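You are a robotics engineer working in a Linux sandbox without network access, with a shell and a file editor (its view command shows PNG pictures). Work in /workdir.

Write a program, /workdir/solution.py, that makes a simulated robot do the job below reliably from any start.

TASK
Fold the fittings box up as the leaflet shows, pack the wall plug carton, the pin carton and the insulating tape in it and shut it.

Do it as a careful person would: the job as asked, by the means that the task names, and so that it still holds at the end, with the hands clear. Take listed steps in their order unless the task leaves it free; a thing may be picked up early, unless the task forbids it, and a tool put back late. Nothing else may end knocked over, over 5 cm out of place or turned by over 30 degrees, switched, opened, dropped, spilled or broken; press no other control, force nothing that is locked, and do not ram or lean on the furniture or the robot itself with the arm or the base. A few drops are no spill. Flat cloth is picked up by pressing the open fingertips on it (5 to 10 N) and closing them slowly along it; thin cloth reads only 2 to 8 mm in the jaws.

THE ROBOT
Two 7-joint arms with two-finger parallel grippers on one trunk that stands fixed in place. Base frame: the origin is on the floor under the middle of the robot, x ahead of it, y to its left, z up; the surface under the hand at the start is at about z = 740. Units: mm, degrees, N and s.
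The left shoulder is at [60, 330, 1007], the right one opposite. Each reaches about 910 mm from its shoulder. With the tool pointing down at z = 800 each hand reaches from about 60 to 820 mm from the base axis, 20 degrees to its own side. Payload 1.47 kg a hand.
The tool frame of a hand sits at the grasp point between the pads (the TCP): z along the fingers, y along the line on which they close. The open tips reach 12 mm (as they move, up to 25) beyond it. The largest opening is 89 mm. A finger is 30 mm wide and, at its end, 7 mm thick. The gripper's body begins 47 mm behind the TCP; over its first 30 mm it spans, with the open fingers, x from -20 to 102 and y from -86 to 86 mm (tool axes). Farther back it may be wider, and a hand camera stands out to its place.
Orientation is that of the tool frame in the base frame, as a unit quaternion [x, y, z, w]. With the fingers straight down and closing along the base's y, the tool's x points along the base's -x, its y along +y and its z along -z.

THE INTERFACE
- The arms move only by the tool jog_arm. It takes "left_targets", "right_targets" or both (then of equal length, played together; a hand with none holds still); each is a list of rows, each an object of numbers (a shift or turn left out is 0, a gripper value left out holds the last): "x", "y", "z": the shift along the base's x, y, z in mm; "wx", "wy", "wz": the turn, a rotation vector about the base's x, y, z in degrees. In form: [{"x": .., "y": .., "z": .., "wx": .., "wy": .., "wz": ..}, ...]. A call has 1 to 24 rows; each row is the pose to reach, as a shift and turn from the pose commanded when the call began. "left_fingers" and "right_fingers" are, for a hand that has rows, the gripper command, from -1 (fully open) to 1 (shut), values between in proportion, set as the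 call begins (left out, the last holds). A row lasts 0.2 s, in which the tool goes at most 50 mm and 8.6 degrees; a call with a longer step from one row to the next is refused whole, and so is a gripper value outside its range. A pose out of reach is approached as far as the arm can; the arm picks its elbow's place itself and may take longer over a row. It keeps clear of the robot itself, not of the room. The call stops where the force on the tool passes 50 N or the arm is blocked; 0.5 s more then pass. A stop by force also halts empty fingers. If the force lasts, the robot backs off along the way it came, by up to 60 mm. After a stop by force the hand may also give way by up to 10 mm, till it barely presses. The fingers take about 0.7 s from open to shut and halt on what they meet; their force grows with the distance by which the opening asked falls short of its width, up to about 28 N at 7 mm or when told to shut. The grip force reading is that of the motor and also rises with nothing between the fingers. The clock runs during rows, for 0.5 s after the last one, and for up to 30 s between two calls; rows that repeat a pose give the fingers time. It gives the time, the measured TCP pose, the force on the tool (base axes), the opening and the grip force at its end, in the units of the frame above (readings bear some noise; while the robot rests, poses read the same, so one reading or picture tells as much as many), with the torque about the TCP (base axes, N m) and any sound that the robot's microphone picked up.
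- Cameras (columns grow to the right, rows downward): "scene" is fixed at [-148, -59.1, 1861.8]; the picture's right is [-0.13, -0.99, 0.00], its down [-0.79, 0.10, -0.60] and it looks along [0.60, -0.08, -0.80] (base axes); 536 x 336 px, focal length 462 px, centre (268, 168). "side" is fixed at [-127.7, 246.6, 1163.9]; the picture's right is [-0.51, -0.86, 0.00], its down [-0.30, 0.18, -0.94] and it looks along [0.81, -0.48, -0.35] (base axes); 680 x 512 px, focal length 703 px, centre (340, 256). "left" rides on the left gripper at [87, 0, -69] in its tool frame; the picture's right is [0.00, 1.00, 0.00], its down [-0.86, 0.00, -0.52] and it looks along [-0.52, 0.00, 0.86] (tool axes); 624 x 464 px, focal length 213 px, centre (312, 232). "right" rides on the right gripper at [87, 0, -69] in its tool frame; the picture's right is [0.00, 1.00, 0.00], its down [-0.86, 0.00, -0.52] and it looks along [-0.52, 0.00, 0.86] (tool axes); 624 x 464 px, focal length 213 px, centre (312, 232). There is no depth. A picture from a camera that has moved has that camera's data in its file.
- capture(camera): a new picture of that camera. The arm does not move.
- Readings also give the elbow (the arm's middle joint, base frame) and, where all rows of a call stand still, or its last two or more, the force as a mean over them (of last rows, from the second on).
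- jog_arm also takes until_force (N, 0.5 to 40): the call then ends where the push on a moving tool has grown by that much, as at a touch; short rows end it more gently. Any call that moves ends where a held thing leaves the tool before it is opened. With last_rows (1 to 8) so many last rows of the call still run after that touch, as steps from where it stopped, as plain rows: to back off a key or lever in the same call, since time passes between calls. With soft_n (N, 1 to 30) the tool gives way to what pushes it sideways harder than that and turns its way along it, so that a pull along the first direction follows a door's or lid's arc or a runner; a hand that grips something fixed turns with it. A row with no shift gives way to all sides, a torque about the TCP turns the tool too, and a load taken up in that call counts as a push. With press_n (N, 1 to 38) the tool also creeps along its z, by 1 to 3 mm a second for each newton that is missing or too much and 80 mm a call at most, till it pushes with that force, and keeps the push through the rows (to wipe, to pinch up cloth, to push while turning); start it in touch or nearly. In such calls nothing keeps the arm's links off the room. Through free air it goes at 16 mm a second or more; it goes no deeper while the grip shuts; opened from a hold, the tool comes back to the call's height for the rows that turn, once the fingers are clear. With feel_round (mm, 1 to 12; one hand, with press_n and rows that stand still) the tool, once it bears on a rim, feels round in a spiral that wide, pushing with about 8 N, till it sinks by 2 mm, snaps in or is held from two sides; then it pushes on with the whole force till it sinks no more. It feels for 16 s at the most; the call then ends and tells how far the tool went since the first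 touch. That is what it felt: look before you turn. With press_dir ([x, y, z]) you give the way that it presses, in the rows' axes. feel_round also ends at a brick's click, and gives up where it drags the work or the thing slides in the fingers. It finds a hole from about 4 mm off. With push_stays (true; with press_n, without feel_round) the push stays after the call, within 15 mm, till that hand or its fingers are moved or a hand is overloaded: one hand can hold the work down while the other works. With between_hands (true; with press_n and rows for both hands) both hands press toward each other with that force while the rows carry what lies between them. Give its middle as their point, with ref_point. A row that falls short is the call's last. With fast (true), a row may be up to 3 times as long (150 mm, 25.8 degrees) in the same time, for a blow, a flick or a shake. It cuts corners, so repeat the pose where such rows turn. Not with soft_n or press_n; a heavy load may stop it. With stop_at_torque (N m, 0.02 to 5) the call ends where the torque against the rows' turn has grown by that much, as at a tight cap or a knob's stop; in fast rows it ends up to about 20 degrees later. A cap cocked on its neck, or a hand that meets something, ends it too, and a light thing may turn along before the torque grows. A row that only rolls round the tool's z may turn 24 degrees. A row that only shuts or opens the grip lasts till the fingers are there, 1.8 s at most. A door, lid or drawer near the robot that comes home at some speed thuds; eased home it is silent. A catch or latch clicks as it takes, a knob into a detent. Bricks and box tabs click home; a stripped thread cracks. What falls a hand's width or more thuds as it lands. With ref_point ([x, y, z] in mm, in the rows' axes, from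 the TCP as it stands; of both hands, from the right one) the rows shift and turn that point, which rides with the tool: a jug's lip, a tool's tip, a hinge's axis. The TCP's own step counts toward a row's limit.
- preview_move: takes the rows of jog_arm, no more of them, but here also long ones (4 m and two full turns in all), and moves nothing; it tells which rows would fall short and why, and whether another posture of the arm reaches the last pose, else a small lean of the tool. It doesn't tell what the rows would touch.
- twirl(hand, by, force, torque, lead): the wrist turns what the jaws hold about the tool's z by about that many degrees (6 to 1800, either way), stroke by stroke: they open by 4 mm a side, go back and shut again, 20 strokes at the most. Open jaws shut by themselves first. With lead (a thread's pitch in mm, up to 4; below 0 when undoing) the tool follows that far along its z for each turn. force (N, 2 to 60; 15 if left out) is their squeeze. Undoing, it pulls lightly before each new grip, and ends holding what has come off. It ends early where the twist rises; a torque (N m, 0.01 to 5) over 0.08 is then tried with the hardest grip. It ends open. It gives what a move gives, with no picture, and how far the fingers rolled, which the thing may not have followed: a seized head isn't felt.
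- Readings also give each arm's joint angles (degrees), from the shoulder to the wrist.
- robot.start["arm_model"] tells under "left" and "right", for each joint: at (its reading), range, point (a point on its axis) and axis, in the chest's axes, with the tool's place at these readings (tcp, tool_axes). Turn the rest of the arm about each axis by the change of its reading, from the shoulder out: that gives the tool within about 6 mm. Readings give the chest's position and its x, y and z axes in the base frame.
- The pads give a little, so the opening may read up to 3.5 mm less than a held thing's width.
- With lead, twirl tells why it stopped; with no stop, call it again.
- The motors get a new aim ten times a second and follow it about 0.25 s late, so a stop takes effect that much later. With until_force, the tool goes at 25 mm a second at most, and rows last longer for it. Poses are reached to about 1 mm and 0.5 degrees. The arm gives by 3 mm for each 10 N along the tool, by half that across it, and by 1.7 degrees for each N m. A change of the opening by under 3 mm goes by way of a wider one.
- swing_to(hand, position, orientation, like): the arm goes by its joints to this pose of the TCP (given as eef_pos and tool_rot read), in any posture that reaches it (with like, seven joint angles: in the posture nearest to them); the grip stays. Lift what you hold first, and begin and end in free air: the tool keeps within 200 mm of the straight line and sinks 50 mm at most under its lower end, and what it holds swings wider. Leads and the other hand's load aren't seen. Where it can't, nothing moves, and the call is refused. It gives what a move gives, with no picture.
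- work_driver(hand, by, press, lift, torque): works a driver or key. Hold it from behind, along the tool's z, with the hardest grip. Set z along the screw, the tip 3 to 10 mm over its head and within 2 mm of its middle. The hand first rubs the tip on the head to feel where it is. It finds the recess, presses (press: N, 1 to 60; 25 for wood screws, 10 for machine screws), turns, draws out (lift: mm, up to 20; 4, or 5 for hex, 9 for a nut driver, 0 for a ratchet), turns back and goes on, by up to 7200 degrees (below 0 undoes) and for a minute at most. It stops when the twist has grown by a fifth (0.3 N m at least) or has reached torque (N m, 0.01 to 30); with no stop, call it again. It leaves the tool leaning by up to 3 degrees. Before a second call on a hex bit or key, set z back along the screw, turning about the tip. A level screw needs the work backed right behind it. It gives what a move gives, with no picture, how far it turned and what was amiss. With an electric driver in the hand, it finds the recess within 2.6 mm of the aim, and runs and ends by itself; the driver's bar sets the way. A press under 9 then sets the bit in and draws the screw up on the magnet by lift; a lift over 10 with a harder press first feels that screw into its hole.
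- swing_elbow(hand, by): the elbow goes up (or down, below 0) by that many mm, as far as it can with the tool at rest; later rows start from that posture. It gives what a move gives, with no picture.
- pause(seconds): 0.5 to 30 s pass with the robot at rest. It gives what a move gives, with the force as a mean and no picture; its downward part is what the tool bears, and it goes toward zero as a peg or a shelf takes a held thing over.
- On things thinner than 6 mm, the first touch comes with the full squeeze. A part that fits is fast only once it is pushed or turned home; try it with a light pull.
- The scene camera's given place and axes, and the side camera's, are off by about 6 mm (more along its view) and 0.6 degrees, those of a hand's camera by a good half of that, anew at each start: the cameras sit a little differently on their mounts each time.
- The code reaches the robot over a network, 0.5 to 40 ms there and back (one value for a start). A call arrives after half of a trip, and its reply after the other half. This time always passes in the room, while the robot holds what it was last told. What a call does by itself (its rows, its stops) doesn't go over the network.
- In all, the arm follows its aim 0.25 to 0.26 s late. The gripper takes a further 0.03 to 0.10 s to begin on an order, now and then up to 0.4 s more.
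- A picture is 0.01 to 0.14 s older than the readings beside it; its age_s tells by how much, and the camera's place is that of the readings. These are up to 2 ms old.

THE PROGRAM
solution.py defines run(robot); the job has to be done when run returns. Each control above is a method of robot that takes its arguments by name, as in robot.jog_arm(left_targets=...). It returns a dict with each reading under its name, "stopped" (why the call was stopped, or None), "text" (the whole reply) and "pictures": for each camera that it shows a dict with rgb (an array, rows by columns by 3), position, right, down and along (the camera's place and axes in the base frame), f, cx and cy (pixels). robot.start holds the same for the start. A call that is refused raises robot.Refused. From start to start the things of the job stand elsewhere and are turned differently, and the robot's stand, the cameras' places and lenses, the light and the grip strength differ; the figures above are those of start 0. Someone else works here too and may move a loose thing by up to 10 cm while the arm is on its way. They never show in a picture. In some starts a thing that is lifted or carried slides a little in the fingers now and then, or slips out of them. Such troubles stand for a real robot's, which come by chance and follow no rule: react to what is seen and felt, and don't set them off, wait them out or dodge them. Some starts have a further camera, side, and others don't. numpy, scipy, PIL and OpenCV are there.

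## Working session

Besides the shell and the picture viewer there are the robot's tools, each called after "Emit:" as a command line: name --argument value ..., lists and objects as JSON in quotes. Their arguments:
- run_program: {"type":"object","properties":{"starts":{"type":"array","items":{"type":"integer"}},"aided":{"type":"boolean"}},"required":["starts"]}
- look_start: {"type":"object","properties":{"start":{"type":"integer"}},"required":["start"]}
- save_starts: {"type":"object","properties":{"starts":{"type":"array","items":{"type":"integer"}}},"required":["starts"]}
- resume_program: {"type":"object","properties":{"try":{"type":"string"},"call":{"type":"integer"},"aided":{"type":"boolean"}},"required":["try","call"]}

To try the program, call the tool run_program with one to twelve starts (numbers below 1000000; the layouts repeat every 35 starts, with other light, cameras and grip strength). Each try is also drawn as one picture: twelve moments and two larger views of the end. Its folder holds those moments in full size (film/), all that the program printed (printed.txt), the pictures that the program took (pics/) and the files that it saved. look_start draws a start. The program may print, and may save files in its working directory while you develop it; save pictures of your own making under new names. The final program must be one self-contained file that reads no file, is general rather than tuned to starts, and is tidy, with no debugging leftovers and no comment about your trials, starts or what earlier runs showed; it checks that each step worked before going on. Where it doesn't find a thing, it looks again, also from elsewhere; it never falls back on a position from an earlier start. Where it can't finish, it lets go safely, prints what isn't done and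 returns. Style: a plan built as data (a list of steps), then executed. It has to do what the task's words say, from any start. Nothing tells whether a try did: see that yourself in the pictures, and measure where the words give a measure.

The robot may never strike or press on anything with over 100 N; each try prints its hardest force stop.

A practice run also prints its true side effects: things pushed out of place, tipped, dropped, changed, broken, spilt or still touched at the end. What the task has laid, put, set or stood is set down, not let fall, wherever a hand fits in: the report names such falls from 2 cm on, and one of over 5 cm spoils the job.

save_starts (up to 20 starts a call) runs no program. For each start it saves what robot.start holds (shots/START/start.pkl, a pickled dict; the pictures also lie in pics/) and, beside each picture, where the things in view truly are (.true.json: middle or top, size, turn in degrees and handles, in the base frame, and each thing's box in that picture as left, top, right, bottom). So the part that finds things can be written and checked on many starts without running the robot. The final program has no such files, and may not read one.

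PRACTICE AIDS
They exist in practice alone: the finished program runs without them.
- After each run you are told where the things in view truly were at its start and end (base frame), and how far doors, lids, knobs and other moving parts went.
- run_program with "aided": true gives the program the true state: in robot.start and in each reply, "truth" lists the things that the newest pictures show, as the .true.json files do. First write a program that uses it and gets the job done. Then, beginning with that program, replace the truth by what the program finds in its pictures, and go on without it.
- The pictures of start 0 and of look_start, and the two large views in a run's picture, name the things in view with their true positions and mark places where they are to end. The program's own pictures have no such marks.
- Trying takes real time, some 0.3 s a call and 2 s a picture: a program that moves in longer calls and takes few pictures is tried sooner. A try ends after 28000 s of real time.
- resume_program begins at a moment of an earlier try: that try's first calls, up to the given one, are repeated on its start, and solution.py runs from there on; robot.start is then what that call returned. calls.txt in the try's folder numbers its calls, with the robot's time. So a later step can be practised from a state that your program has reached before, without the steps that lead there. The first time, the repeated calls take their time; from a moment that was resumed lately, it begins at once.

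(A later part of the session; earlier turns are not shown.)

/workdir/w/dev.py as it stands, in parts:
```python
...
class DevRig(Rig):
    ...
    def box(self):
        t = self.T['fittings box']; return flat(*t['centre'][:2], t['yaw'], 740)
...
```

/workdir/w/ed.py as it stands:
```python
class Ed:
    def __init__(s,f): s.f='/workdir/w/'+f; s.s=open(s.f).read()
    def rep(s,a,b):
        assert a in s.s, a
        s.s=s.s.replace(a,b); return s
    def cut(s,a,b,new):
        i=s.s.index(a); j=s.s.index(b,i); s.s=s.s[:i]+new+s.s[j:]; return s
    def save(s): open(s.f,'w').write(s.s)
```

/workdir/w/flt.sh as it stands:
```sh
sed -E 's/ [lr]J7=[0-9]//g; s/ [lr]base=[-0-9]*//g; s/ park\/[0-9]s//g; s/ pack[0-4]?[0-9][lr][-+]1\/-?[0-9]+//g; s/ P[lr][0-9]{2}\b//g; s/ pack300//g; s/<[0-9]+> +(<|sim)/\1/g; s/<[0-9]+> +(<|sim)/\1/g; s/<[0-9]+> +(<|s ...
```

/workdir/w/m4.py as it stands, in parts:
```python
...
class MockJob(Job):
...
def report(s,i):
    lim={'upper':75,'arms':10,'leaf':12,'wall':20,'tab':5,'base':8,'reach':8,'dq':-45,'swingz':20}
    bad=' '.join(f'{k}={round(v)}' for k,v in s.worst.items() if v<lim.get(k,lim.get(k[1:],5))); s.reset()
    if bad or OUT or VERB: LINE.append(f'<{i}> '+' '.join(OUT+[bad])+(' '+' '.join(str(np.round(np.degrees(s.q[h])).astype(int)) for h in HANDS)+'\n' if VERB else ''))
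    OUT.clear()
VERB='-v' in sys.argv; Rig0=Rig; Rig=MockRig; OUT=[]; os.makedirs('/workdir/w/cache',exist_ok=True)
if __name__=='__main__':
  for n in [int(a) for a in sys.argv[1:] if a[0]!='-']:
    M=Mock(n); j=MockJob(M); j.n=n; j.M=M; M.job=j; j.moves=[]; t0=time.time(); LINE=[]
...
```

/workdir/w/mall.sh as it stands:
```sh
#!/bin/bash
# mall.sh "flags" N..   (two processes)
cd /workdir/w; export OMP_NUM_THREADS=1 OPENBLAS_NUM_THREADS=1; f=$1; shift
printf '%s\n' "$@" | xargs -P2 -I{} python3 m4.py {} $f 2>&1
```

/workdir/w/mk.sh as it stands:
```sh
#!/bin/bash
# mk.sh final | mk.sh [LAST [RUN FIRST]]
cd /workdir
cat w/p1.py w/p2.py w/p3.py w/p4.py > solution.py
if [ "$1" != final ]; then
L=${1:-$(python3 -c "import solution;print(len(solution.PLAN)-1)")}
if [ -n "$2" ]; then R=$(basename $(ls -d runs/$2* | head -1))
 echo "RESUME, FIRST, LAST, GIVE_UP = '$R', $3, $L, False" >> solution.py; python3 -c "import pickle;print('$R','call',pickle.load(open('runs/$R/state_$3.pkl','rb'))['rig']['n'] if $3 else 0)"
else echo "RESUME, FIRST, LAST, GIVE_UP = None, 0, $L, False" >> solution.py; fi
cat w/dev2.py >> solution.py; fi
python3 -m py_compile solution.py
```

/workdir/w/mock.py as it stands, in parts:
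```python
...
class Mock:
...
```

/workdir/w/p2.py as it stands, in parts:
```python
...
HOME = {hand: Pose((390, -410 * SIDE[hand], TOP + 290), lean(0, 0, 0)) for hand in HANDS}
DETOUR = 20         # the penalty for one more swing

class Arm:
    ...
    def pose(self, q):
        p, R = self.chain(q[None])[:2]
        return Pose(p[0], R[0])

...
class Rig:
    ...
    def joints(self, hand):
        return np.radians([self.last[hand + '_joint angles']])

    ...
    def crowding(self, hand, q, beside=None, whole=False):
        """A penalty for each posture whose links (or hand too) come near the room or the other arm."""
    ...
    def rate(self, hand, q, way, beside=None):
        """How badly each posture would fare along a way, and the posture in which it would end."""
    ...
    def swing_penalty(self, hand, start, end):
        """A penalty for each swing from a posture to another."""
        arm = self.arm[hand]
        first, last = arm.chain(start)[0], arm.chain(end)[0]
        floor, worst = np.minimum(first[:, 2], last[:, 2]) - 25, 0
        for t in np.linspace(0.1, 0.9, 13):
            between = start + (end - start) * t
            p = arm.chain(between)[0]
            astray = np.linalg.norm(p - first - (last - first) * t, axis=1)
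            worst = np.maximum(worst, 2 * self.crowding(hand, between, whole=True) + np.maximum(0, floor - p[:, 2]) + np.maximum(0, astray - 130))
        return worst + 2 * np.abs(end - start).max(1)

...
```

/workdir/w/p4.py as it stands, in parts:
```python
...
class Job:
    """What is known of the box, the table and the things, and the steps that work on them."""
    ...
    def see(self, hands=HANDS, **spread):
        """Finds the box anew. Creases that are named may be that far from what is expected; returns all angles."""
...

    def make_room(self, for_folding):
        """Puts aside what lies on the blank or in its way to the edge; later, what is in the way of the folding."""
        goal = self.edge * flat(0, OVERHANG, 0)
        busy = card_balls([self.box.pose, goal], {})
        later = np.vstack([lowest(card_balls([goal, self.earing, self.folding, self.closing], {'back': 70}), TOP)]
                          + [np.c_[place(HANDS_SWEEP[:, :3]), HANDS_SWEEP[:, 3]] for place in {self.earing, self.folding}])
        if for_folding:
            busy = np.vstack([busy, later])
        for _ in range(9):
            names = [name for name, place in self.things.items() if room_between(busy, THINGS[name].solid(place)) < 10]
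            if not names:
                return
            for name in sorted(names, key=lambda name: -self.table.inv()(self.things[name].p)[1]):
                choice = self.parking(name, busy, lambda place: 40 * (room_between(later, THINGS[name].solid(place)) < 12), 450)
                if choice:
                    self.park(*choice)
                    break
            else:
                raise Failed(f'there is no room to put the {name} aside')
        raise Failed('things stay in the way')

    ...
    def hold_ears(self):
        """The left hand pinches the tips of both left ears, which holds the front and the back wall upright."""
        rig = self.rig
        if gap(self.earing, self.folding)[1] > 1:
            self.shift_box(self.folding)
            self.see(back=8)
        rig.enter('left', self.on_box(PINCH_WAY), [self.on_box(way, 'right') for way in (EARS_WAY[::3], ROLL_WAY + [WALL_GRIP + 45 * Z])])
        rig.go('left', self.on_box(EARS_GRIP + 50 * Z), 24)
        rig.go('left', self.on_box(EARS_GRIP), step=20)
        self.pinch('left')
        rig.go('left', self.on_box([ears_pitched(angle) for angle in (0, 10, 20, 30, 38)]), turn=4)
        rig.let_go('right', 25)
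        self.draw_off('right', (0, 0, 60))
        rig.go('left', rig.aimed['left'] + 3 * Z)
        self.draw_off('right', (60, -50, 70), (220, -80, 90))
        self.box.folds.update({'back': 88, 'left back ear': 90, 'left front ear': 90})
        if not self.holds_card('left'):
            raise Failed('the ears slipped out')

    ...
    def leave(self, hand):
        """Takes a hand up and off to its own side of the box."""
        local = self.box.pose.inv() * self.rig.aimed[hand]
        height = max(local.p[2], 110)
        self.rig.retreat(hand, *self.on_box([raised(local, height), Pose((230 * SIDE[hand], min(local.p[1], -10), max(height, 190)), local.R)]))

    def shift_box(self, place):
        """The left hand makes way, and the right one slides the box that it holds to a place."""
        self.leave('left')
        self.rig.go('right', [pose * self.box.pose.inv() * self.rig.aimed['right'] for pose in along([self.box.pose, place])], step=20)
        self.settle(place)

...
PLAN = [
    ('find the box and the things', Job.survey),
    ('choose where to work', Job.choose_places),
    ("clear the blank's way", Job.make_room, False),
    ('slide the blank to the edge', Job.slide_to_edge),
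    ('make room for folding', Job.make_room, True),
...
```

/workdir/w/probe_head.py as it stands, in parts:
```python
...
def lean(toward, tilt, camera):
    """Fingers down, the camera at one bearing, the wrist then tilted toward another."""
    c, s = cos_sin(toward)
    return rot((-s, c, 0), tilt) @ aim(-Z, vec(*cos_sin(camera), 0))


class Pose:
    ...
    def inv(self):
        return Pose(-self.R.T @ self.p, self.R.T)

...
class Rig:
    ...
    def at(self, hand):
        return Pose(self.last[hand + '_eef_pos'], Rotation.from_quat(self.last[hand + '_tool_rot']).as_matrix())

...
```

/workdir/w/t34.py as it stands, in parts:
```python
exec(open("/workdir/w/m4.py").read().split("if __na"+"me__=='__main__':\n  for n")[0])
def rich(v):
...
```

```bash
cd /workdir/w; cat > t36.py <<'E'
# breakdown of entries in given steps:  t36.py N step,step
exec(open("/workdir/w/m4.py").read().split("if __na"+"me__=='__main__':\n  for n")[0])
D=lambda q:np.round(np.degrees(q)).astype(int).tolist()
n=int(sys.argv[1]); steps=[int(x) for x in sys.argv[2].split(',')]
class R2(MockRig):
    def entries(s,h,way,pa):
        o=super().entries(h,way,pa)
        if STEP in steps:
            arm=s.arm[h]; now=s.joints(h); print('step',STEP,h,'now',D(now[0]),j.box.pose.inv()(s.at(h).p).round())
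            for c,qs in o[:4]:
                r,e=s.rate(h,qs[-1][None],way); ch=[now[0]]+qs
                sw=[(round(s.swing_penalty(h,a[None],b[None])[0]),round(s.crowding(h,a+(b-a)*np.linspace(.1,.9,13)[:,None],whole=True).max())) for a,b in zip(ch,ch[1:])]
                print('   ',round(c),'rate',round(r[0]),'swing/crowd',sw,[D(q) for q in qs],'end',D(e[0]))
        return o
Rig=R2
M=Mock(n); j=MockJob(M); j.n=n; j.M=M; M.job=j; j.moves=[]; LINE=[]
for STEP,(title,f,*a) in enumerate(PLAN[:max(steps)+1]):
    j.step=f.__name__
    if j.step in ('make_room',): j.things={} if '-k' not in sys.argv else j.things
    if j.step=='pack' and not j.things: continue
    getattr(j,f.__name__)(*a); report(M,STEP)
print(*LINE)
E
export OMP_NUM_THREADS=1 OPENBLAS_NUM_THREADS=1; (python3 t36.py 1 9,13 > o1.txt 2>&1 &) ; python3 t36.py 13 9,13,19,20,21 > o2.txt 2>&1; cat o1.txt o2.txt | cut -c1-230
```

```text
step 9 left now [9, -4, 4, 150, 85, 43, 137] [-209.   20.  126.]
    109 rate 33 swing/crowd [(9, 0), (5, 0)] [[92, -79, -73, 148, -55, 41, -110], [123, 37, -74, 133, -1, 22, -106]] end [65, 29, -25, 118, 20, 38, -138]
    110 rate 32 swing/crowd [(9, 0), (6, 1)] [[92, -79, -73, 148, -55, 41, -110], [122, 35, -73, 133, -6, 22, -102]] end [63, 28, -23, 118, 18, 37, -136]
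    110 rate 32 swing/crowd [(9, 0), (6, 1)] [[92, -79, -73, 148, -55, 41, -110], [122, 35, -73, 133, -8, 22, -101]] end [62, 28, -22, 118, 17, 37, -136]
    110 rate 34 swing/crowd [(9, 0), (4, 0)] [[92, -79, -73, 148, -55, 41, -110], [126, 45, -76, 133, 18, 23, -120]] end [77, 32, -38, 117, 30, 41, -145]
step 13 left now [74, -4, -36, 130, -3, 53, -124] [-158.  -31.  172.]
    130 rate 127 swing/crowd [(2, 0)] [[88, -65, -100, 159, -57, 14, -128]] end [178, -38, -133, 113, -38, 46, -98]
    147 rate 112 swing/crowd [(35, 1)] [[-39, 22, 29, 144, -104, -43, -66]] end [-12, 47, 60, 112, -52, 54, -90]
    161 rate 57 swing/crowd [(4, 0), (81, 0)] [[-36, -24, 63, 114, 22, 79, -145], [-92, 55, 86, 163, -26, 7, -151]] end [21, 28, 21, 115, -16, 39, -112]
    162 rate 52 swing/crowd [(4, 0), (86, 0)] [[-36, -24, 63, 114, 22, 79, -145], [-92, 56, 85, 162, -29, 8, -149]] end [20, 29, 23, 115, -17, 40, -111]
<9> Vl109  <11> rJ7=2 <12> rJ7=2 <13> Pl130 lJ1=2
step 9 left now [-18, 33, -4, 84, 25, 109, 116] [-110.  140.  190.]
    180 rate 45 swing/crowd [(5, 0), (84, 40)] [[-29, -28, 13, 132, 6, 75, -20], [66, -43, -51, 169, -91, 56, -67]] end [94, -31, -95, 152, -56, 39, -106]
    181 rate 45 swing/crowd [(5, 0), (85, 41)] [[-29, -28, 13, 132, 6, 75, -20], [65, -41, -50, 169, -91, 54, -67]] end [94, -27, -96, 153, -51, 36, -109]
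    185 rate 48 swing/crowd [(5, 0), (86, 41)] [[-29, -28, 13, 132, 6, 75, -20], [62, -40, -48, 169, -90, 52, -67]] end [95, -19, -96, 154, -41, 30, -116]
    202 rate 58 swing/crowd [(5, 0), (93, 45)] [[-29, -28, 13, 132, 6, 75, -20], [57, -36, -43, 169, -88, 47, -67]] end [91, 1, -84, 157, 3, 23, -148]
step 13 left now [55, -61, -51, 156, -44, 78, -116] [-158.  -31.  171.]
    137 rate 135 swing/crowd [(1, 0)] [[25, -98, -92, 154, -48, 74, -158]] end [95, -73, -89, 148, -80, 76, -91]
    238 rate 89 swing/crowd [(9, 0), (121, 55)] [[-84, -27, 22, 145, 48, 99, 132], [-155, 87, 89, 155, -41, 66, -165]] end [-85, 50, 88, 149, -68, 56, -96]
    247 rate 239 swing/crowd [(8, 0)] [[-92, -11, 36, 153, 51, 77, 119]] end [-79, -32, 94, 151, 54, 40, 178]
    250 rate 242 swing/crowd [(8, 0)] [[-88, -10, 32, 153, 50, 76, 119]] end [-79, -25, 94, 152, 46, 35, 183]
step 19 right now [100, -60, -62, 157, -100, 19, 52] [212.  17. 290.]
    80 rate 52 swing/crowd [(2, 0), (7, 0)] [[94, -59, -40, 149, -55, 27, 25], [11, 55, 81, 67, -51, 95, -171]] end [39, 51, 38, 119, -146, 107, -133]
    220 rate 193 swing/crowd [(2, 0), (5, 0)] [[94, -59, -40, 149, -55, 27, 25], [46, 30, 8, 70, 0, 80, 165]] end [143, 126, -81, 120, 22, 4, 183]
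    239 rate 212 swing/crowd [(2, 0), (5, 0)] [[94, -59, -40, 149, -55, 27, 25], [49, 30, 4, 70, 2, 80, 164]] end [143, 127, -80, 120, 26, 5, 180]
    258 rate 232 swing/crowd [(2, 0), (5, 0)] [[94, -59, -40, 149, -55, 27, 25], [52, 30, 0, 70, 3, 80, 163]] end [143, 128, -80, 120, 29, 5, 178]
step 19 left now [-5, -3, -3, 116, -2, 70, 60] [-225.   27.  249.]
    8 rate 1 swing/crowd [(7, 0)] [[-31, 23, 1, 94, 38, 110, -141]] end [-22, 14, 6, 132, 54, 76, -147]
    9 rate 2 swing/crowd [(7, 0)] [[-22, 24, -10, 94, 40, 112, -143]] end [-11, 14, -6, 132, 56, 78, -149]
    9 rate 2 swing/crowd [(7, 0)] [[-18, 24, -15, 94, 41, 113, -144]] end [-6, 14, -11, 131, 56, 79, -149]
    10 rate 1 swing/crowd [(9, 0)] [[-38, 24, 9, 95, 36, 108, -139]] end [-31, 14, 15, 132, 52, 75, -146]
step 20 left now [-31, 23, 0, 94, 38, 110, -141] [-212.   17.  250.]
    35 rate 10 swing/crowd [(12, 1)] [[-37, 68, 41, 52, 3, 121, 136]] end [-39, 57, 45, 98, 8, 83, 137]
    36 rate 12 swing/crowd [(12, 1)] [[-38, 69, 45, 52, 1, 121, 137]] end [-41, 60, 49, 98, 5, 83, 139]
    37 rate 8 swing/crowd [(11, 1)] [[-35, 66, 36, 52, 6, 121, 134]] end [-35, 55, 40, 98, 12, 84, 134]
    39 rate 8 swing/crowd [(11, 1)] [[-34, 66, 35, 51, 7, 121, 133]] end [-34, 54, 39, 98, 13, 84, 133]
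step 21 right now [4, 26, 79, 127, -110, 71, -128] [ 39. -38. 244.]
    44 rate 41 swing/crowd [(2, 0)] [[18, 58, 80, 60, -57, 97, -170]] end [13, 71, 76, 81, -61, 77, -160]
    45 rate 12 swing/crowd [(2, 0), (11, 0)] [[-16, -32, 75, 123, -51, 21, -159], [-92, -53, 109, 61, 49, 93, 144]] end [-82, -59, 118, 81, 60, 76, 141]
    45 rate 13 swing/crowd [(2, 0), (11, 0)] [[-16, -32, 75, 123, -51, 21, -159], [-91, -54, 108, 61, 51, 94, 144]] end [-82, -61, 116, 81, 62, 77, 140]
    50 rate 47 swing/crowd [(2, 0)] [[19, 55, 73, 61, -52, 94, -172]] end [14, 67, 71, 82, -55, 73, -161]
<5> lbase=-101 <7> lbase=-101 <9> Vl180 SWl38@0.0/dq136 SWl21@0.9/dq97  <11> Pr83 rJ7=2 <12> rJ7=3 <13> Pl137 rJ7=4 <14> Vr42 rJ7=3 <18> SWl37@1.0/dq201  <19> Vr80 SWr37@1.0/dq195 rJ7=4 <21> upper=67 rJ7=5
```

```bash
cd /workdir/w; python3 - <<'E'
from ed import Ed
Ed('p4.py').rep("""            self.shift_box(self.folding)
            self.see(back=8)
""","""            self.shift_box(self.folding)
            self.leave('left')
            self.see(back=8)
""").save()
Ed('p2.py').rep("""            worst = np.maximum(worst, 2 * self.crowding(hand, between, whole=True) + np.maximum(0, floor - p[:, 2]) + np.maximum(0, astray - 130))
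""","""            crowding = self.crowding(hand, between, whole=True)
            worst = np.maximum(worst, crowding + sum(np.maximum(0, excess) for excess in (2 * crowding - 40, floor - p[:, 2], astray - 130)))
""").rep("DETOUR = 20 ","DETOUR = 45 ").save()
E
time ./mall.sh "" 13 3 1 4 9 10 11 12 | sh flt.sh
```

```text
#3 E 535,25,-91 W 535,25,-91 C 550,-5,-87 e360 [54, 24, 161] <4> [ins l0 w52 167,145>105,125] <5> Pr164 <9> SWl36@0.9/dq216 <10> Pr125 <11> SWr35@0.4/dq301 <15> [wal l25 w70 109,294>185,205] <16> pack146r+1/24 [pin r25 w36 631,238>645,85] <18> SWl38@0.7/dq282 <19> SWr31@0.9/dq231 sim 416 cpu 45
#13 E 362,205,-130 W 430,225,-62 C 388,205,-112 e300 [93, 64, 20] <2> park/10s [wal l0 w44 69,146>65,385] <4> park/14s [ins l25 w52 47,235>385,305] <9> Vl187 SWl25@0.8/dq171 <13> Pl101 <14> Vr67 <15> Vl121 <16> [pin l55 w60 609,335>485,265] pack54l-1/43 lreach=5 <18> Vr64 <19> Vr199 SWr26@0.9/dq164 <21> upper=73 sim 449 cpu 55
#1 E 473,-78,-74 W 473,-78,-74 C 488,-78,-74 e360 [21, 12, 10] <4> [ins l0 w52 115,277>85,345] [wal l0 w44 96,162>185,285] <9> Pl104 <15> edge16 <16> [pin r66 w36 581,254>505,105] edge22 edge22 <17> edge16 <18> SWl35@0.8/dq270 <19> SWr29@0.8/dq226 sim 417 cpu 45
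#4 E 472,-95,-74 W 472,-95,-74 C 472,-65,-74 e360 [20, 15, 11] <4> [wal l0 w44 88,300>65,385] [ins l0 w52 81,200>185,325] <16> [pin r55 w60 572,352>505,165] Vr59 <19> SWr29@0.8/dq228 sim 424 cpu 36
#9 E 472,-95,-70 W 472,-95,-70 C 472,-65,-70 e320 [18, 16, 10] <13> SWl24@0.2/dq88 <16> [pin r55 w60 624,195>525,85] <17> edge-0 <19> SWr28@0.8/dq225 sim 391 cpu 31
#10 E 472,-80,-74 W 472,-80,-74 C 487,-65,-74 e400 [21, 11, 9] <4> park/24s [ins l0 w52 64,245>85,365] park/16s [wal l0 w44 162,218>185,285] <15> pack72r+1/-73 <16> park/11s [pin r55 w60 647,174>545,85] <17> edge4 <19> SWr28@0.8/dq225 <21> SWr39@0.8/dq120 sim 422 cpu 78
#11 E 458,-109,-74 W 458,-109,-74 C 458,-109,-74 e280 [15, 14, 11] <4> park/10s [wal l0 w44 122,329>185,325] [ins l0 w52 92,228>65,385] <15> edge16 <16> [pin r66 w36 631,254>525,145] <17> edge16 <18> SWl36@0.7/dq280 <19> SWr29@0.8/dq227 <21> SWr20@0.7/dq126 sim 419 cpu 55
#12 E 457,-110,-74 W 457,-110,-74 C 442,-110,-70 e320 [14, 15, 7] <4> [wal l0 w44 67,290>225,305] [ins l0 w52 68,74>45,405] <16> park/12s [pin r42 w60 552,279>485,185] <18> SWl37@0.7/dq274 <19> SWr29@0.8/dq224 <21> SWr35@0.8/dq118 sim 422 cpu 48
real	3m38.811s
user	6m28.208s
sys	0m5.500s
```

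```bash
cd /workdir; w/mk.sh
```

```text
(no output)
```

Emit:
run_program --starts '[2113,3023,3093,2103,3030,3065,3012,3031,3011,3019]' --aided true

```text
start 2113: the program ran to its end; ended at 659 s after 365 calls; force stops 0; side effects: none; picture: runs/081_start2113/film.png
truly, at the start (base frame, mm): fittings box middle [556.0, 262.0, 741.0], turned 5.0 degrees; wall plug carton middle [333.0, 290.0, 750.0], turned 35.0 degrees; fittings box inside top [556.0, 266.0, 742.0], turned 5.0 degrees; pin carton middle [873.0, 481.0, 748.0], turned -61.0 degrees; insulating tape middle [311.0, 379.0, 748.0], turned 33.0 degrees; fittings box left front ear middle [464.0, 181.0, 741.0], turned to -0.0 degrees (shut 90.0, open 0.0); fittings box front wall middle [563.0, 188.0, 741.0], turned to -0.0 degrees (shut 90.0, open 0.0); fittings box left outer wall middle [450.0, 253.0, 741.0], turned to -0.0 degrees (shut 90.0, open 0.0); fittings box left wall top middle [421.0, 250.0, 741.0], turned to -0.0 degrees (shut 90.0, open 0.0); fittings box left inner wall middle [394.0, 248.0, 741.0], turned to -0.0 degrees (shut 90.0, open 0.0); fittings box right front ear middle [661.0, 198.0, 741.0], turned to -0.0 degrees (shut 90.0, open 0.0); box leaflet middle [608.0, 608.0, 873.0], turned -1.0 degrees; fittings box left back ear middle [451.0, 326.0, 741.0], turned to 0.0 degrees (shut 90.0, open 0.0); fittings box left lid wing middle [452.0, 402.0, 741.0], turned to 0.0 degrees (shut 90.0, open 0.0); fittings box right outer wall middle [663.0, 271.0, 741.0], turned to -0.0 degrees (shut 90.0, open 0.0); fittings box back wall middle [550.0, 336.0, 741.0], turned to -0.0 degrees (shut 90.0, open 0.0)
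truly, at the end (base frame, mm): fittings box middle [394.0, 206.0, 741.0], turned -113.0 degrees; wall plug carton middle [409.0, 232.0, 751.0], turned -23.0 degrees; fittings box inside top [398.0, 205.0, 742.0], turned -113.0 degrees; pin carton middle [388.0, 176.0, 750.0], turned -23.0 degrees; insulating tape middle [413.0, 222.0, 768.0], turned -57.0 degrees; fittings box left wall top middle [425.0, 279.0, 793.0], turned to 96.0 degrees (shut 90.0, open 0.0); fittings box left front ear middle [398.0, 290.0, 767.0], turned to 89.4 degrees (shut 90.0, open 0.0); fittings box left lid wing middle [421.0, 272.0, 772.0], turned to 95.5 degrees (shut 90.0, open 0.0); fittings box left outer wall middle [426.0, 281.0, 767.0], turned to 89.5 degrees (shut 90.0, open 0.0); fittings box left inner wall middle [424.0, 276.0, 767.0], turned to 83.2 degrees (shut 90.0, open 0.0); fittings box left back ear middle [450.0, 268.0, 765.0], turned to 89.4 degrees (shut 90.0, open 0.0); fittings box lid middle [394.0, 206.0, 791.0], turned to 91.0 degrees (shut 90.0, open 0.0); fittings box front wall middle [348.0, 226.0, 767.0], turned to 86.0 degrees (shut 90.0, open 0.0); fittings box tuck flap middle [351.0, 225.0, 766.0], turned to 88.4 degrees (shut 90.0, open 0.0); fittings box back wall middle [438.0, 188.0, 767.0], turned to 91.5 degrees (shut 90.0, open 0.0); box leaflet middle [608.0, 608.0, 873.0], turned -1.0 degrees
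truly, parts that move: fittings box left front ear turns from 90 (shut) to 0 (open) degrees: -0 at the start, -0 to 161.3 on the way, 89.4 at the end; fittings box front wall turns from 90 (shut) to 0 (open) degrees: -0 at the start, -0.8 to 89.7 on the way, 86 at the end; fittings box left outer wall turns from 90 (shut) to 0 (open) degrees: -0 at the start, -0.4 to 90.8 on the way, 89.5 at the end; fittings box left wall top turns from 90 (shut) to 0 (open) degrees: -0 at the start, -0.1 to 102.3 on the way, 96 at the end; fittings box left inner wall turns from 90 (shut) to 0 (open) degrees: -0 at the start, -0.1 to 107.9 on the way, 83.2 at the end; fittings box right front ear turns from 90 (shut) to 0 (open) degrees: -0 at the start, -0 to 159.5 on the way, 89.4 at the end; fittings box left back ear turns from 90 (shut) to 0 (open) degrees: 0 at the start, 0 to 160.7 on the way, 89.4 at the end; fittings box left lid wing turns from 90 (shut) to 0 (open) degrees: 0 at the start, -0.9 to 165.4 on the way, 95.5 at the end
END BW=92 FW=86 LLG=96 L=91 RLG=95? TF=88 | [-1  0  1] -0 tilt 0

start 3023: the program ran to its end; ended at 660 s after 365 calls; force stops 0; side effects: none; picture: runs/081_start3023/film.png
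truly, at the start (base frame, mm): fittings box middle [556.0, 262.0, 741.0], turned 5.0 degrees; wall plug carton middle [333.0, 290.0, 750.0], turned 35.0 degrees; fittings box inside top [556.0, 266.0, 742.0], turned 5.0 degrees; pin carton middle [873.0, 481.0, 748.0], turned -61.0 degrees; insulating tape middle [311.0, 380.0, 748.0], turned 34.0 degrees; fittings box left front ear middle [464.0, 181.0, 741.0], turned to -0.0 degrees (shut 90.0, open 0.0); fittings box front wall middle [563.0, 188.0, 741.0], turned to -0.0 degrees (shut 90.0, open 0.0); fittings box left lid wing middle [452.0, 403.0, 741.0], turned to 0.0 degrees (shut 90.0, open 0.0); fittings box left outer wall middle [449.0, 253.0, 741.0], turned to -0.0 degrees (shut 90.0, open 0.0); fittings box left wall top middle [421.0, 250.0, 741.0], turned to -0.0 degrees (shut 90.0, open 0.0); box leaflet middle [608.0, 608.0, 873.0], turned -1.0 degrees; fittings box left inner wall middle [394.0, 248.0, 741.0], turned to -0.0 degrees (shut 90.0, open 0.0); fittings box tuck flap middle [537.0, 479.0, 741.0], turned to -0.0 degrees (shut 90.0, open 0.0); fittings box lid middle [543.0, 409.0, 741.0], turned to -0.0 degrees (shut 90.0, open 0.0); fittings box left back ear middle [451.0, 326.0, 741.0], turned to 0.0 degrees (shut 90.0, open 0.0); fittings box back wall middle [550.0, 336.0, 741.0], turned to -0.0 degrees (shut 90.0, open 0.0)
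truly, at the end (base frame, mm): fittings box middle [392.0, 204.0, 741.0], turned -112.0 degrees; wall plug carton middle [406.0, 230.0, 751.0], turned -22.0 degrees; fittings box inside top [396.0, 203.0, 742.0], turned -112.0 degrees; pin carton middle [386.0, 173.0, 750.0], turned -22.0 degrees; insulating tape middle [410.0, 221.0, 768.0], turned -52.0 degrees; fittings box left wall top middle [421.0, 277.0, 793.0], turned to 95.6 degrees (shut 90.0, open 0.0); fittings box left front ear middle [394.0, 288.0, 767.0], turned to 89.4 degrees (shut 90.0, open 0.0); fittings box left lid wing middle [418.0, 270.0, 772.0], turned to 95.0 degrees (shut 90.0, open 0.0); fittings box left outer wall middle [422.0, 279.0, 767.0], turned to 89.5 degrees (shut 90.0, open 0.0); fittings box left inner wall middle [420.0, 275.0, 767.0], turned to 83.6 degrees (shut 90.0, open 0.0); fittings box left back ear middle [446.0, 267.0, 765.0], turned to 89.4 degrees (shut 90.0, open 0.0); fittings box lid middle [392.0, 204.0, 791.0], turned to 91.0 degrees (shut 90.0, open 0.0); fittings box front wall middle [345.0, 223.0, 767.0], turned to 86.1 degrees (shut 90.0, open 0.0); fittings box tuck flap middle [348.0, 222.0, 766.0], turned to 88.4 degrees (shut 90.0, open 0.0); fittings box back wall middle [436.0, 186.0, 767.0], turned to 91.5 degrees (shut 90.0, open 0.0); box leaflet middle [608.0, 608.0, 873.0], turned -1.0 degrees
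truly, parts that move: fittings box left front ear turns from 90 (shut) to 0 (open) degrees: -0 at the start, -0 to 167.2 on the way, 89.4 at the end; fittings box front wall turns from 90 (shut) to 0 (open) degrees: -0 at the start, -1.3 to 90.1 on the way, 86.1 at the end; fittings box left lid wing turns from 90 (shut) to 0 (open) degrees: 0 at the start, -0.9 to 164.3 on the way, 95 at the end; fittings box left outer wall turns from 90 (shut) to 0 (open) degrees: -0 at the start, -0.1 to 90.7 on the way, 89.5 at the end; fittings box left wall top turns from 90 (shut) to 0 (open) degrees: -0 at the start, -0.1 to 102.3 on the way, 95.6 at the end; fittings box left inner wall turns from 90 (shut) to 0 (open) degrees: -0 at the start, -0.1 to 106.6 on the way, 83.6 at the end; fittings box tuck flap turns from 90 (shut) to 0 (open) degrees: -0 at the start, -0 to 115.9 on the way, 88.4 at the end; fittings box lid turns from 90 (shut) to 0 (open) degrees: -0 at the start, -9.2 to 91 on the way, 91 at the end
END BW=92 FW=86 LLG=95 L=91 RLG=95? TF=88 | [-1  0  1] -0 tilt 0

start 3093: the program ran to its end; ended at 607 s after 331 calls; force stops 0; side effects: fit box back is still touched; fit box flap is still touched; picture: runs/081_start3093/film.png
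truly, at the start (base frame, mm): fittings box middle [556.0, 262.0, 741.0], turned 5.0 degrees; wall plug carton middle [333.0, 290.0, 750.0], turned 35.0 degrees; fittings box inside top [556.0, 266.0, 742.0], turned 5.0 degrees; pin carton middle [873.0, 481.0, 748.0], turned -61.0 degrees; insulating tape middle [311.0, 379.0, 748.0], turned 33.0 degrees; fittings box left front ear middle [464.0, 181.0, 741.0], turned to -0.0 degrees (shut 90.0, open 0.0); fittings box front wall middle [563.0, 188.0, 741.0], turned to -0.0 degrees (shut 90.0, open 0.0); fittings box left outer wall middle [450.0, 253.0, 741.0], turned to -0.0 degrees (shut 90.0, open 0.0); fittings box left wall top middle [421.0, 250.0, 741.0], turned to -0.0 degrees (shut 90.0, open 0.0); box leaflet middle [608.0, 608.0, 873.0], turned -1.0 degrees; fittings box left lid wing middle [452.0, 402.0, 741.0], turned to 0.0 degrees (shut 90.0, open 0.0); fittings box left inner wall middle [394.0, 248.0, 741.0], turned to -0.0 degrees (shut 90.0, open 0.0); fittings box tuck flap middle [537.0, 479.0, 741.0], turned to -0.0 degrees (shut 90.0, open 0.0); fittings box lid middle [543.0, 409.0, 741.0], turned to -0.0 degrees (shut 90.0, open 0.0); fittings box left back ear middle [451.0, 326.0, 741.0], turned to 0.0 degrees (shut 90.0, open 0.0); fittings box right front ear middle [661.0, 198.0, 741.0], turned to -0.0 degrees (shut 90.0, open 0.0)
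truly, at the end (base frame, mm): fittings box middle [387.0, 204.0, 741.0], turned -111.0 degrees; wall plug carton middle [401.0, 231.0, 751.0], turned -21.0 degrees; fittings box inside top [390.0, 202.0, 742.0], turned -111.0 degrees; pin carton middle [380.0, 174.0, 751.0], turned -21.0 degrees; insulating tape middle [405.0, 220.0, 769.0], turned 52.0 degrees; fittings box tuck flap middle [419.0, 191.0, 884.0], turned to 101.2 degrees (shut 90.0, open 0.0); fittings box back wall middle [434.0, 186.0, 767.0], turned to 86.0 degrees (shut 90.0, open 0.0); fittings box lid middle [438.0, 184.0, 840.0], turned to 0.5 degrees (shut 90.0, open 0.0); fittings box left back ear middle [442.0, 267.0, 767.0], turned to 89.4 degrees (shut 90.0, open 0.0); fittings box right lid wing middle [395.0, 125.0, 843.0], turned to 95.9 degrees (shut 90.0, open 0.0); fittings box left lid wing middle [445.0, 256.0, 843.0], turned to 97.0 degrees (shut 90.0, open 0.0); fittings box left wall top middle [415.0, 277.0, 793.0], turned to 95.7 degrees (shut 90.0, open 0.0); fittings box left inner wall middle [414.0, 275.0, 767.0], turned to 83.5 degrees (shut 90.0, open 0.0); fittings box left outer wall middle [415.0, 279.0, 767.0], turned to 89.5 degrees (shut 90.0, open 0.0); fittings box right back ear middle [386.0, 120.0, 767.0], turned to 89.4 degrees (shut 90.0, open 0.0); fittings box right wall top middle [359.0, 130.0, 793.0], turned to 89.6 degrees (shut 90.0, open 0.0)
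truly, parts that move: fittings box left front ear turns from 90 (shut) to 0 (open) degrees: -0 at the start, -0 to 164.1 on the way, 89.4 at the end; fittings box front wall turns from 90 (shut) to 0 (open) degrees: -0 at the start, -1.1 to 89.4 on the way, 85.9 at the end; fittings box left outer wall turns from 90 (shut) to 0 (open) degrees: -0 at the start, -0 to 91.1 on the way, 89.5 at the end; fittings box left wall top turns from 90 (shut) to 0 (open) degrees: -0 at the start, -0 to 101 on the way, 95.7 at the end; fittings box left lid wing turns from 90 (shut) to 0 (open) degrees: 0 at the start, -1.1 to 167.8 on the way, 97 at the end; fittings box left inner wall turns from 90 (shut) to 0 (open) degrees: -0 at the start, -0 to 105.9 on the way, 83.5 at the end; fittings box tuck flap turns from 90 (shut) to 0 (open) degrees: -0 at the start, -0 to 101.3 on the way, 101.2 at the end; fittings box lid turns from 90 (shut) to 0 (open) degrees: -0 at the start, -8.5 to 0.8 on the way, 0.5 at the end
FAILED 20 fold the tuck [331]: the right arm fell short

start 2103: the program ran to its end; ended at 589 s after 319 calls; force stops 0; side effects: none; picture: runs/081_start2103/film.png
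truly, at the start (base frame, mm): fittings box middle [617.0, 18.0, 741.0], turned -77.0 degrees; wall plug carton middle [774.0, 318.0, 749.0], turned -96.0 degrees; fittings box inside top [621.0, 19.0, 742.0], turned -77.0 degrees; pin carton middle [713.0, -204.0, 748.0], turned -21.0 degrees; insulating tape middle [625.0, 261.0, 748.0], turned -72.0 degrees; fittings box left inner wall middle [581.0, 177.0, 741.0], turned to -0.0 degrees (shut 90.0, open 0.0); fittings box right front ear middle [568.0, -95.0, 741.0], turned to -0.0 degrees (shut 90.0, open 0.0); fittings box left wall top middle [587.0, 150.0, 741.0], turned to -0.0 degrees (shut 90.0, open 0.0); fittings box front wall middle [545.0, 2.0, 741.0], turned to 0.0 degrees (shut 90.0, open 0.0); fittings box left outer wall middle [593.0, 122.0, 741.0], turned to -0.0 degrees (shut 90.0, open 0.0); wide washer middle [560.0, -303.0, 759.0], turned 0.0 degrees; fittings box right outer wall middle [641.0, -86.0, 741.0], turned to -0.0 degrees (shut 90.0, open 0.0); fittings box right wall top middle [647.0, -114.0, 741.0], turned to -0.0 degrees (shut 90.0, open 0.0); fittings box left back ear middle [666.0, 131.0, 741.0], turned to 0.0 degrees (shut 90.0, open 0.0); fittings box right inner wall middle [653.0, -141.0, 741.0], turned to -0.0 degrees (shut 90.0, open 0.0); fittings box left front ear middle [524.0, 99.0, 741.0], turned to -0.0 degrees (shut 90.0, open 0.0)
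truly, at the end (base frame, mm): fittings box middle [556.0, -5.0, 741.0], turned -86.0 degrees; wall plug carton middle [557.0, 27.0, 751.0], turned -176.0 degrees; fittings box inside top [560.0, -4.0, 742.0], turned -86.0 degrees; pin carton middle [560.0, -36.0, 750.0], turned 5.0 degrees; insulating tape middle [563.0, 20.0, 768.0], turned -75.0 degrees; wide washer middle [560.0, -413.0, 759.0], turned 0.0 degrees; wide washer middle [560.0, -358.0, 759.0], turned 0.0 degrees; wide washer middle [560.0, -468.0, 759.0], turned 0.0 degrees; washer holder middle [560.0, -385.0, 751.0], turned -90.0 degrees; wide washer middle [560.0, -303.0, 759.0], turned 0.0 degrees; dome nut middle [560.0, -550.0, 748.0], turned 0.0 degrees; dome nut middle [560.0, -597.0, 748.0], turned 25.0 degrees; dome nut middle [560.0, -644.0, 748.0], turned 50.0 degrees; bedside shelf middle [685.0, -490.0, 756.0], turned -90.0 degrees; dome nut middle [560.0, -691.0, 748.0], turned 75.0 degrees; fittings box right wall top middle [561.0, -83.0, 793.0], turned to 92.9 degrees (shut 90.0, open 0.0)
truly, parts that move: fittings box left inner wall turns from 90 (shut) to 0 (open) degrees: -0 at the start, -0 to 108.6 on the way, 88.9 at the end; fittings box right front ear turns from 90 (shut) to 0 (open) degrees: -0 at the start, -0 to 157.8 on the way, 89.4 at the end; fittings box left wall top turns from 90 (shut) to 0 (open) degrees: -0 at the start, -0 to 101.6 on the way, 90.3 at the end; fittings box front wall turns from 90 (shut) to 0 (open) degrees: 0 at the start, -1 to 89.8 on the way, 86.3 at the end; fittings box left outer wall turns from 90 (shut) to 0 (open) degrees: -0 at the start, -0.2 to 90.8 on the way, 89.5 at the end; fittings box right outer wall turns from 90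 (shut) to 0 (open) degrees: -0 at the start, -2.3 to 90.6 on the way, 89.5 at the end; fittings box right wall top turns from 90 (shut) to 0 (open) degrees: -0 at the start, -0 to 102.9 on the way, 92.9 at the end; fittings box left back ear turns from 90 (shut) to 0 (open) degrees: 0 at the start, 0 to 159.7 on the way, 89.4 at the end
END BW=92? FW=86? LLG=94? L=91? RLG=96? TF=88? | [ 0 -1  1] -0 tilt 0

start 3030: the program ran to its end; ended at 627 s after 326 calls; force stops 0; side effects: none; picture: runs/081_start3030/film.png
truly, at the start (base frame, mm): fittings box middle [603.0, -55.0, 741.0], turned -111.0 degrees; wall plug carton middle [770.0, 94.0, 749.0], turned -11.0 degrees; fittings box inside top [606.0, -56.0, 742.0], turned -111.0 degrees; pin carton middle [736.0, -352.0, 748.0], turned 118.0 degrees; insulating tape middle [662.0, 176.0, 748.0], turned -150.0 degrees; fittings box right front ear middle [499.0, -122.0, 741.0], turned to -0.0 degrees (shut 90.0, open 0.0); fittings box right inner wall middle [545.0, -207.0, 741.0], turned to -0.0 degrees (shut 90.0, open 0.0); fittings box right wall top middle [554.0, -181.0, 741.0], turned to -0.0 degrees (shut 90.0, open 0.0); fittings box right outer wall middle [564.0, -155.0, 741.0], turned to -0.0 degrees (shut 90.0, open 0.0); fittings box front wall middle [533.0, -28.0, 741.0], turned to 0.0 degrees (shut 90.0, open 0.0); fittings box left front ear middle [570.0, 64.0, 741.0], turned to -0.0 degrees (shut 90.0, open 0.0); fittings box right back ear middle [635.0, -174.0, 741.0], turned to 0.0 degrees (shut 90.0, open 0.0); fittings box left outer wall middle [641.0, 45.0, 741.0], turned to -0.0 degrees (shut 90.0, open 0.0); fittings box left wall top middle [651.0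, 71.0, 741.0], turned to -0.0 degrees (shut 90.0, open 0.0); fittings box left inner wall middle [661.0, 97.0, 741.0], turned to -0.0 degrees (shut 90.0, open 0.0); fittings box back wall middle [672.0, -82.0, 741.0], turned to -0.0 degrees (shut 90.0, open 0.0)
truly, at the end (base frame, mm): fittings box middle [557.0, -20.0, 741.0], turned -87.0 degrees; wall plug carton middle [559.0, 8.0, 751.0], turned 2.0 degrees; fittings box inside top [561.0, -20.0, 742.0], turned -87.0 degrees; pin carton middle [562.0, -53.0, 750.0], turned -177.0 degrees; insulating tape middle [564.0, 2.0, 768.0], turned -163.0 degrees; wide washer middle [560.0, -503.0, 759.0], turned 0.0 degrees; wide washer middle [560.0, -558.0, 759.0], turned 0.0 degrees; washer holder middle [560.0, -585.0, 751.0], turned -90.0 degrees; wide washer middle [560.0, -613.0, 759.0], turned 0.0 degrees; wide washer middle [560.0, -668.0, 759.0], turned 0.0 degrees; fittings box right wall top middle [561.0, -99.0, 793.0], turned to 94.4 degrees (shut 90.0, open 0.0); fittings box right front ear middle [532.0, -100.0, 766.0], turned to 89.4 degrees (shut 90.0, open 0.0); shelf bracket middle [699.0, -495.0, 780.0], turned -86.0 degrees; fittings box right outer wall middle [561.0, -101.0, 767.0], turned to 89.5 degrees (shut 90.0, open 0.0); fittings box right inner wall middle [560.0, -96.0, 767.0], turned to 84.8 degrees (shut 90.0, open 0.0); fittings box right lid wing middle [560.0, -91.0, 772.0], turned to 94.7 degrees (shut 90.0, open 0.0)
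truly, parts that move: fittings box right front ear turns from 90 (shut) to 0 (open) degrees: -0 at the start, -0 to 157.5 on the way, 89.4 at the end; fittings box right inner wall turns from 90 (shut) to 0 (open) degrees: -0 at the start, -0 to 106.1 on the way, 84.8 at the end; fittings box right wall top turns from 90 (shut) to 0 (open) degrees: -0 at the start, -0 to 102.6 on the way, 94.4 at the end; fittings box right outer wall turns from 90 (shut) to 0 (open) degrees: -0 at the start, -1.7 to 90.6 on the way, 89.5 at the end; fittings box front wall turns from 90 (shut) to 0 (open) degrees: 0 at the start, -1 to 89.8 on the way, 87.2 at the end; fittings box left front ear turns from 90 (shut) to 0 (open) degrees: -0 at the start, -0 to 166.1 on the way, 89.4 at the end; fittings box right back ear turns from 90 (shut) to 0 (open) degrees: 0 at the start, -0.5 to 172 on the way, 89.4 at the end; fittings box left outer wall turns from 90 (shut) to 0 (open) degrees: -0 at the start, -0.2 to 90.8 on the way, 89.5 at the end
END BW=92? FW=87? LLG=94? L=91? RLG=95 TF=88? | [0 0 1] 0 tilt 0

start 3065: the program ran to its end; ended at 576 s after 313 calls; force stops 0; side effects: none; picture: runs/081_start3065/film.png
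truly, at the start (base frame, mm): fittings box middle [603.0, -55.0, 741.0], turned -111.0 degrees; wall plug carton middle [770.0, 94.0, 749.0], turned -11.0 degrees; fittings box inside top [606.0, -56.0, 742.0], turned -111.0 degrees; pin carton middle [736.0, -352.0, 748.0], turned 118.0 degrees; insulating tape middle [662.0, 176.0, 748.0], turned -150.0 degrees; fittings box right front ear middle [499.0, -122.0, 741.0], turned to -0.0 degrees (shut 90.0, open 0.0); fittings box right inner wall middle [545.0, -207.0, 741.0], turned to -0.0 degrees (shut 90.0, open 0.0); fittings box right wall top middle [554.0, -181.0, 741.0], turned to -0.0 degrees (shut 90.0, open 0.0); fittings box right outer wall middle [564.0, -155.0, 741.0], turned to -0.0 degrees (shut 90.0, open 0.0); fittings box left front ear middle [570.0, 64.0, 741.0], turned to -0.0 degrees (shut 90.0, open 0.0); fittings box front wall middle [533.0, -28.0, 741.0], turned to 0.0 degrees (shut 90.0, open 0.0); fittings box right back ear middle [635.0, -174.0, 741.0], turned to 0.0 degrees (shut 90.0, open 0.0); fittings box left outer wall middle [641.0, 45.0, 741.0], turned to -0.0 degrees (shut 90.0, open 0.0); fittings box left wall top middle [651.0, 71.0, 741.0], turned to -0.0 degrees (shut 90.0, open 0.0); fittings box left inner wall middle [661.0, 97.0, 741.0], turned to -0.0 degrees (shut 90.0, open 0.0); fittings box back wall middle [672.0, -82.0, 741.0], turned to -0.0 degrees (shut 90.0, open 0.0)
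truly, at the end (base frame, mm): fittings box middle [559.0, -17.0, 741.0], turned -88.0 degrees; wall plug carton middle [565.0, 13.0, 751.0], turned 2.0 degrees; fittings box inside top [563.0, -17.0, 742.0], turned -88.0 degrees; pin carton middle [566.0, -47.0, 750.0], turned -179.0 degrees; insulating tape middle [568.0, 6.0, 768.0], turned -120.0 degrees; wide washer middle [560.0, -503.0, 759.0], turned 0.0 degrees; wide washer middle [560.0, -558.0, 759.0], turned 0.0 degrees; washer holder middle [560.0, -585.0, 751.0], turned -90.0 degrees; wide washer middle [560.0, -613.0, 759.0], turned 0.0 degrees; wide washer middle [560.0, -668.0, 759.0], turned 0.0 degrees; fittings box right wall top middle [562.0, -96.0, 793.0], turned to 92.4 degrees (shut 90.0, open 0.0); fittings box right front ear middle [533.0, -96.0, 766.0], turned to 89.4 degrees (shut 90.0, open 0.0); shelf bracket middle [699.0, -495.0, 780.0], turned -86.0 degrees; fittings box right outer wall middle [562.0, -98.0, 767.0], turned to 89.5 degrees (shut 90.0, open 0.0); fittings box right inner wall middle [561.0, -93.0, 768.0], turned to 86.8 degrees (shut 90.0, open 0.0); fittings box right lid wing middle [561.0, -88.0, 772.0], turned to 94.1 degrees (shut 90.0, open 0.0)
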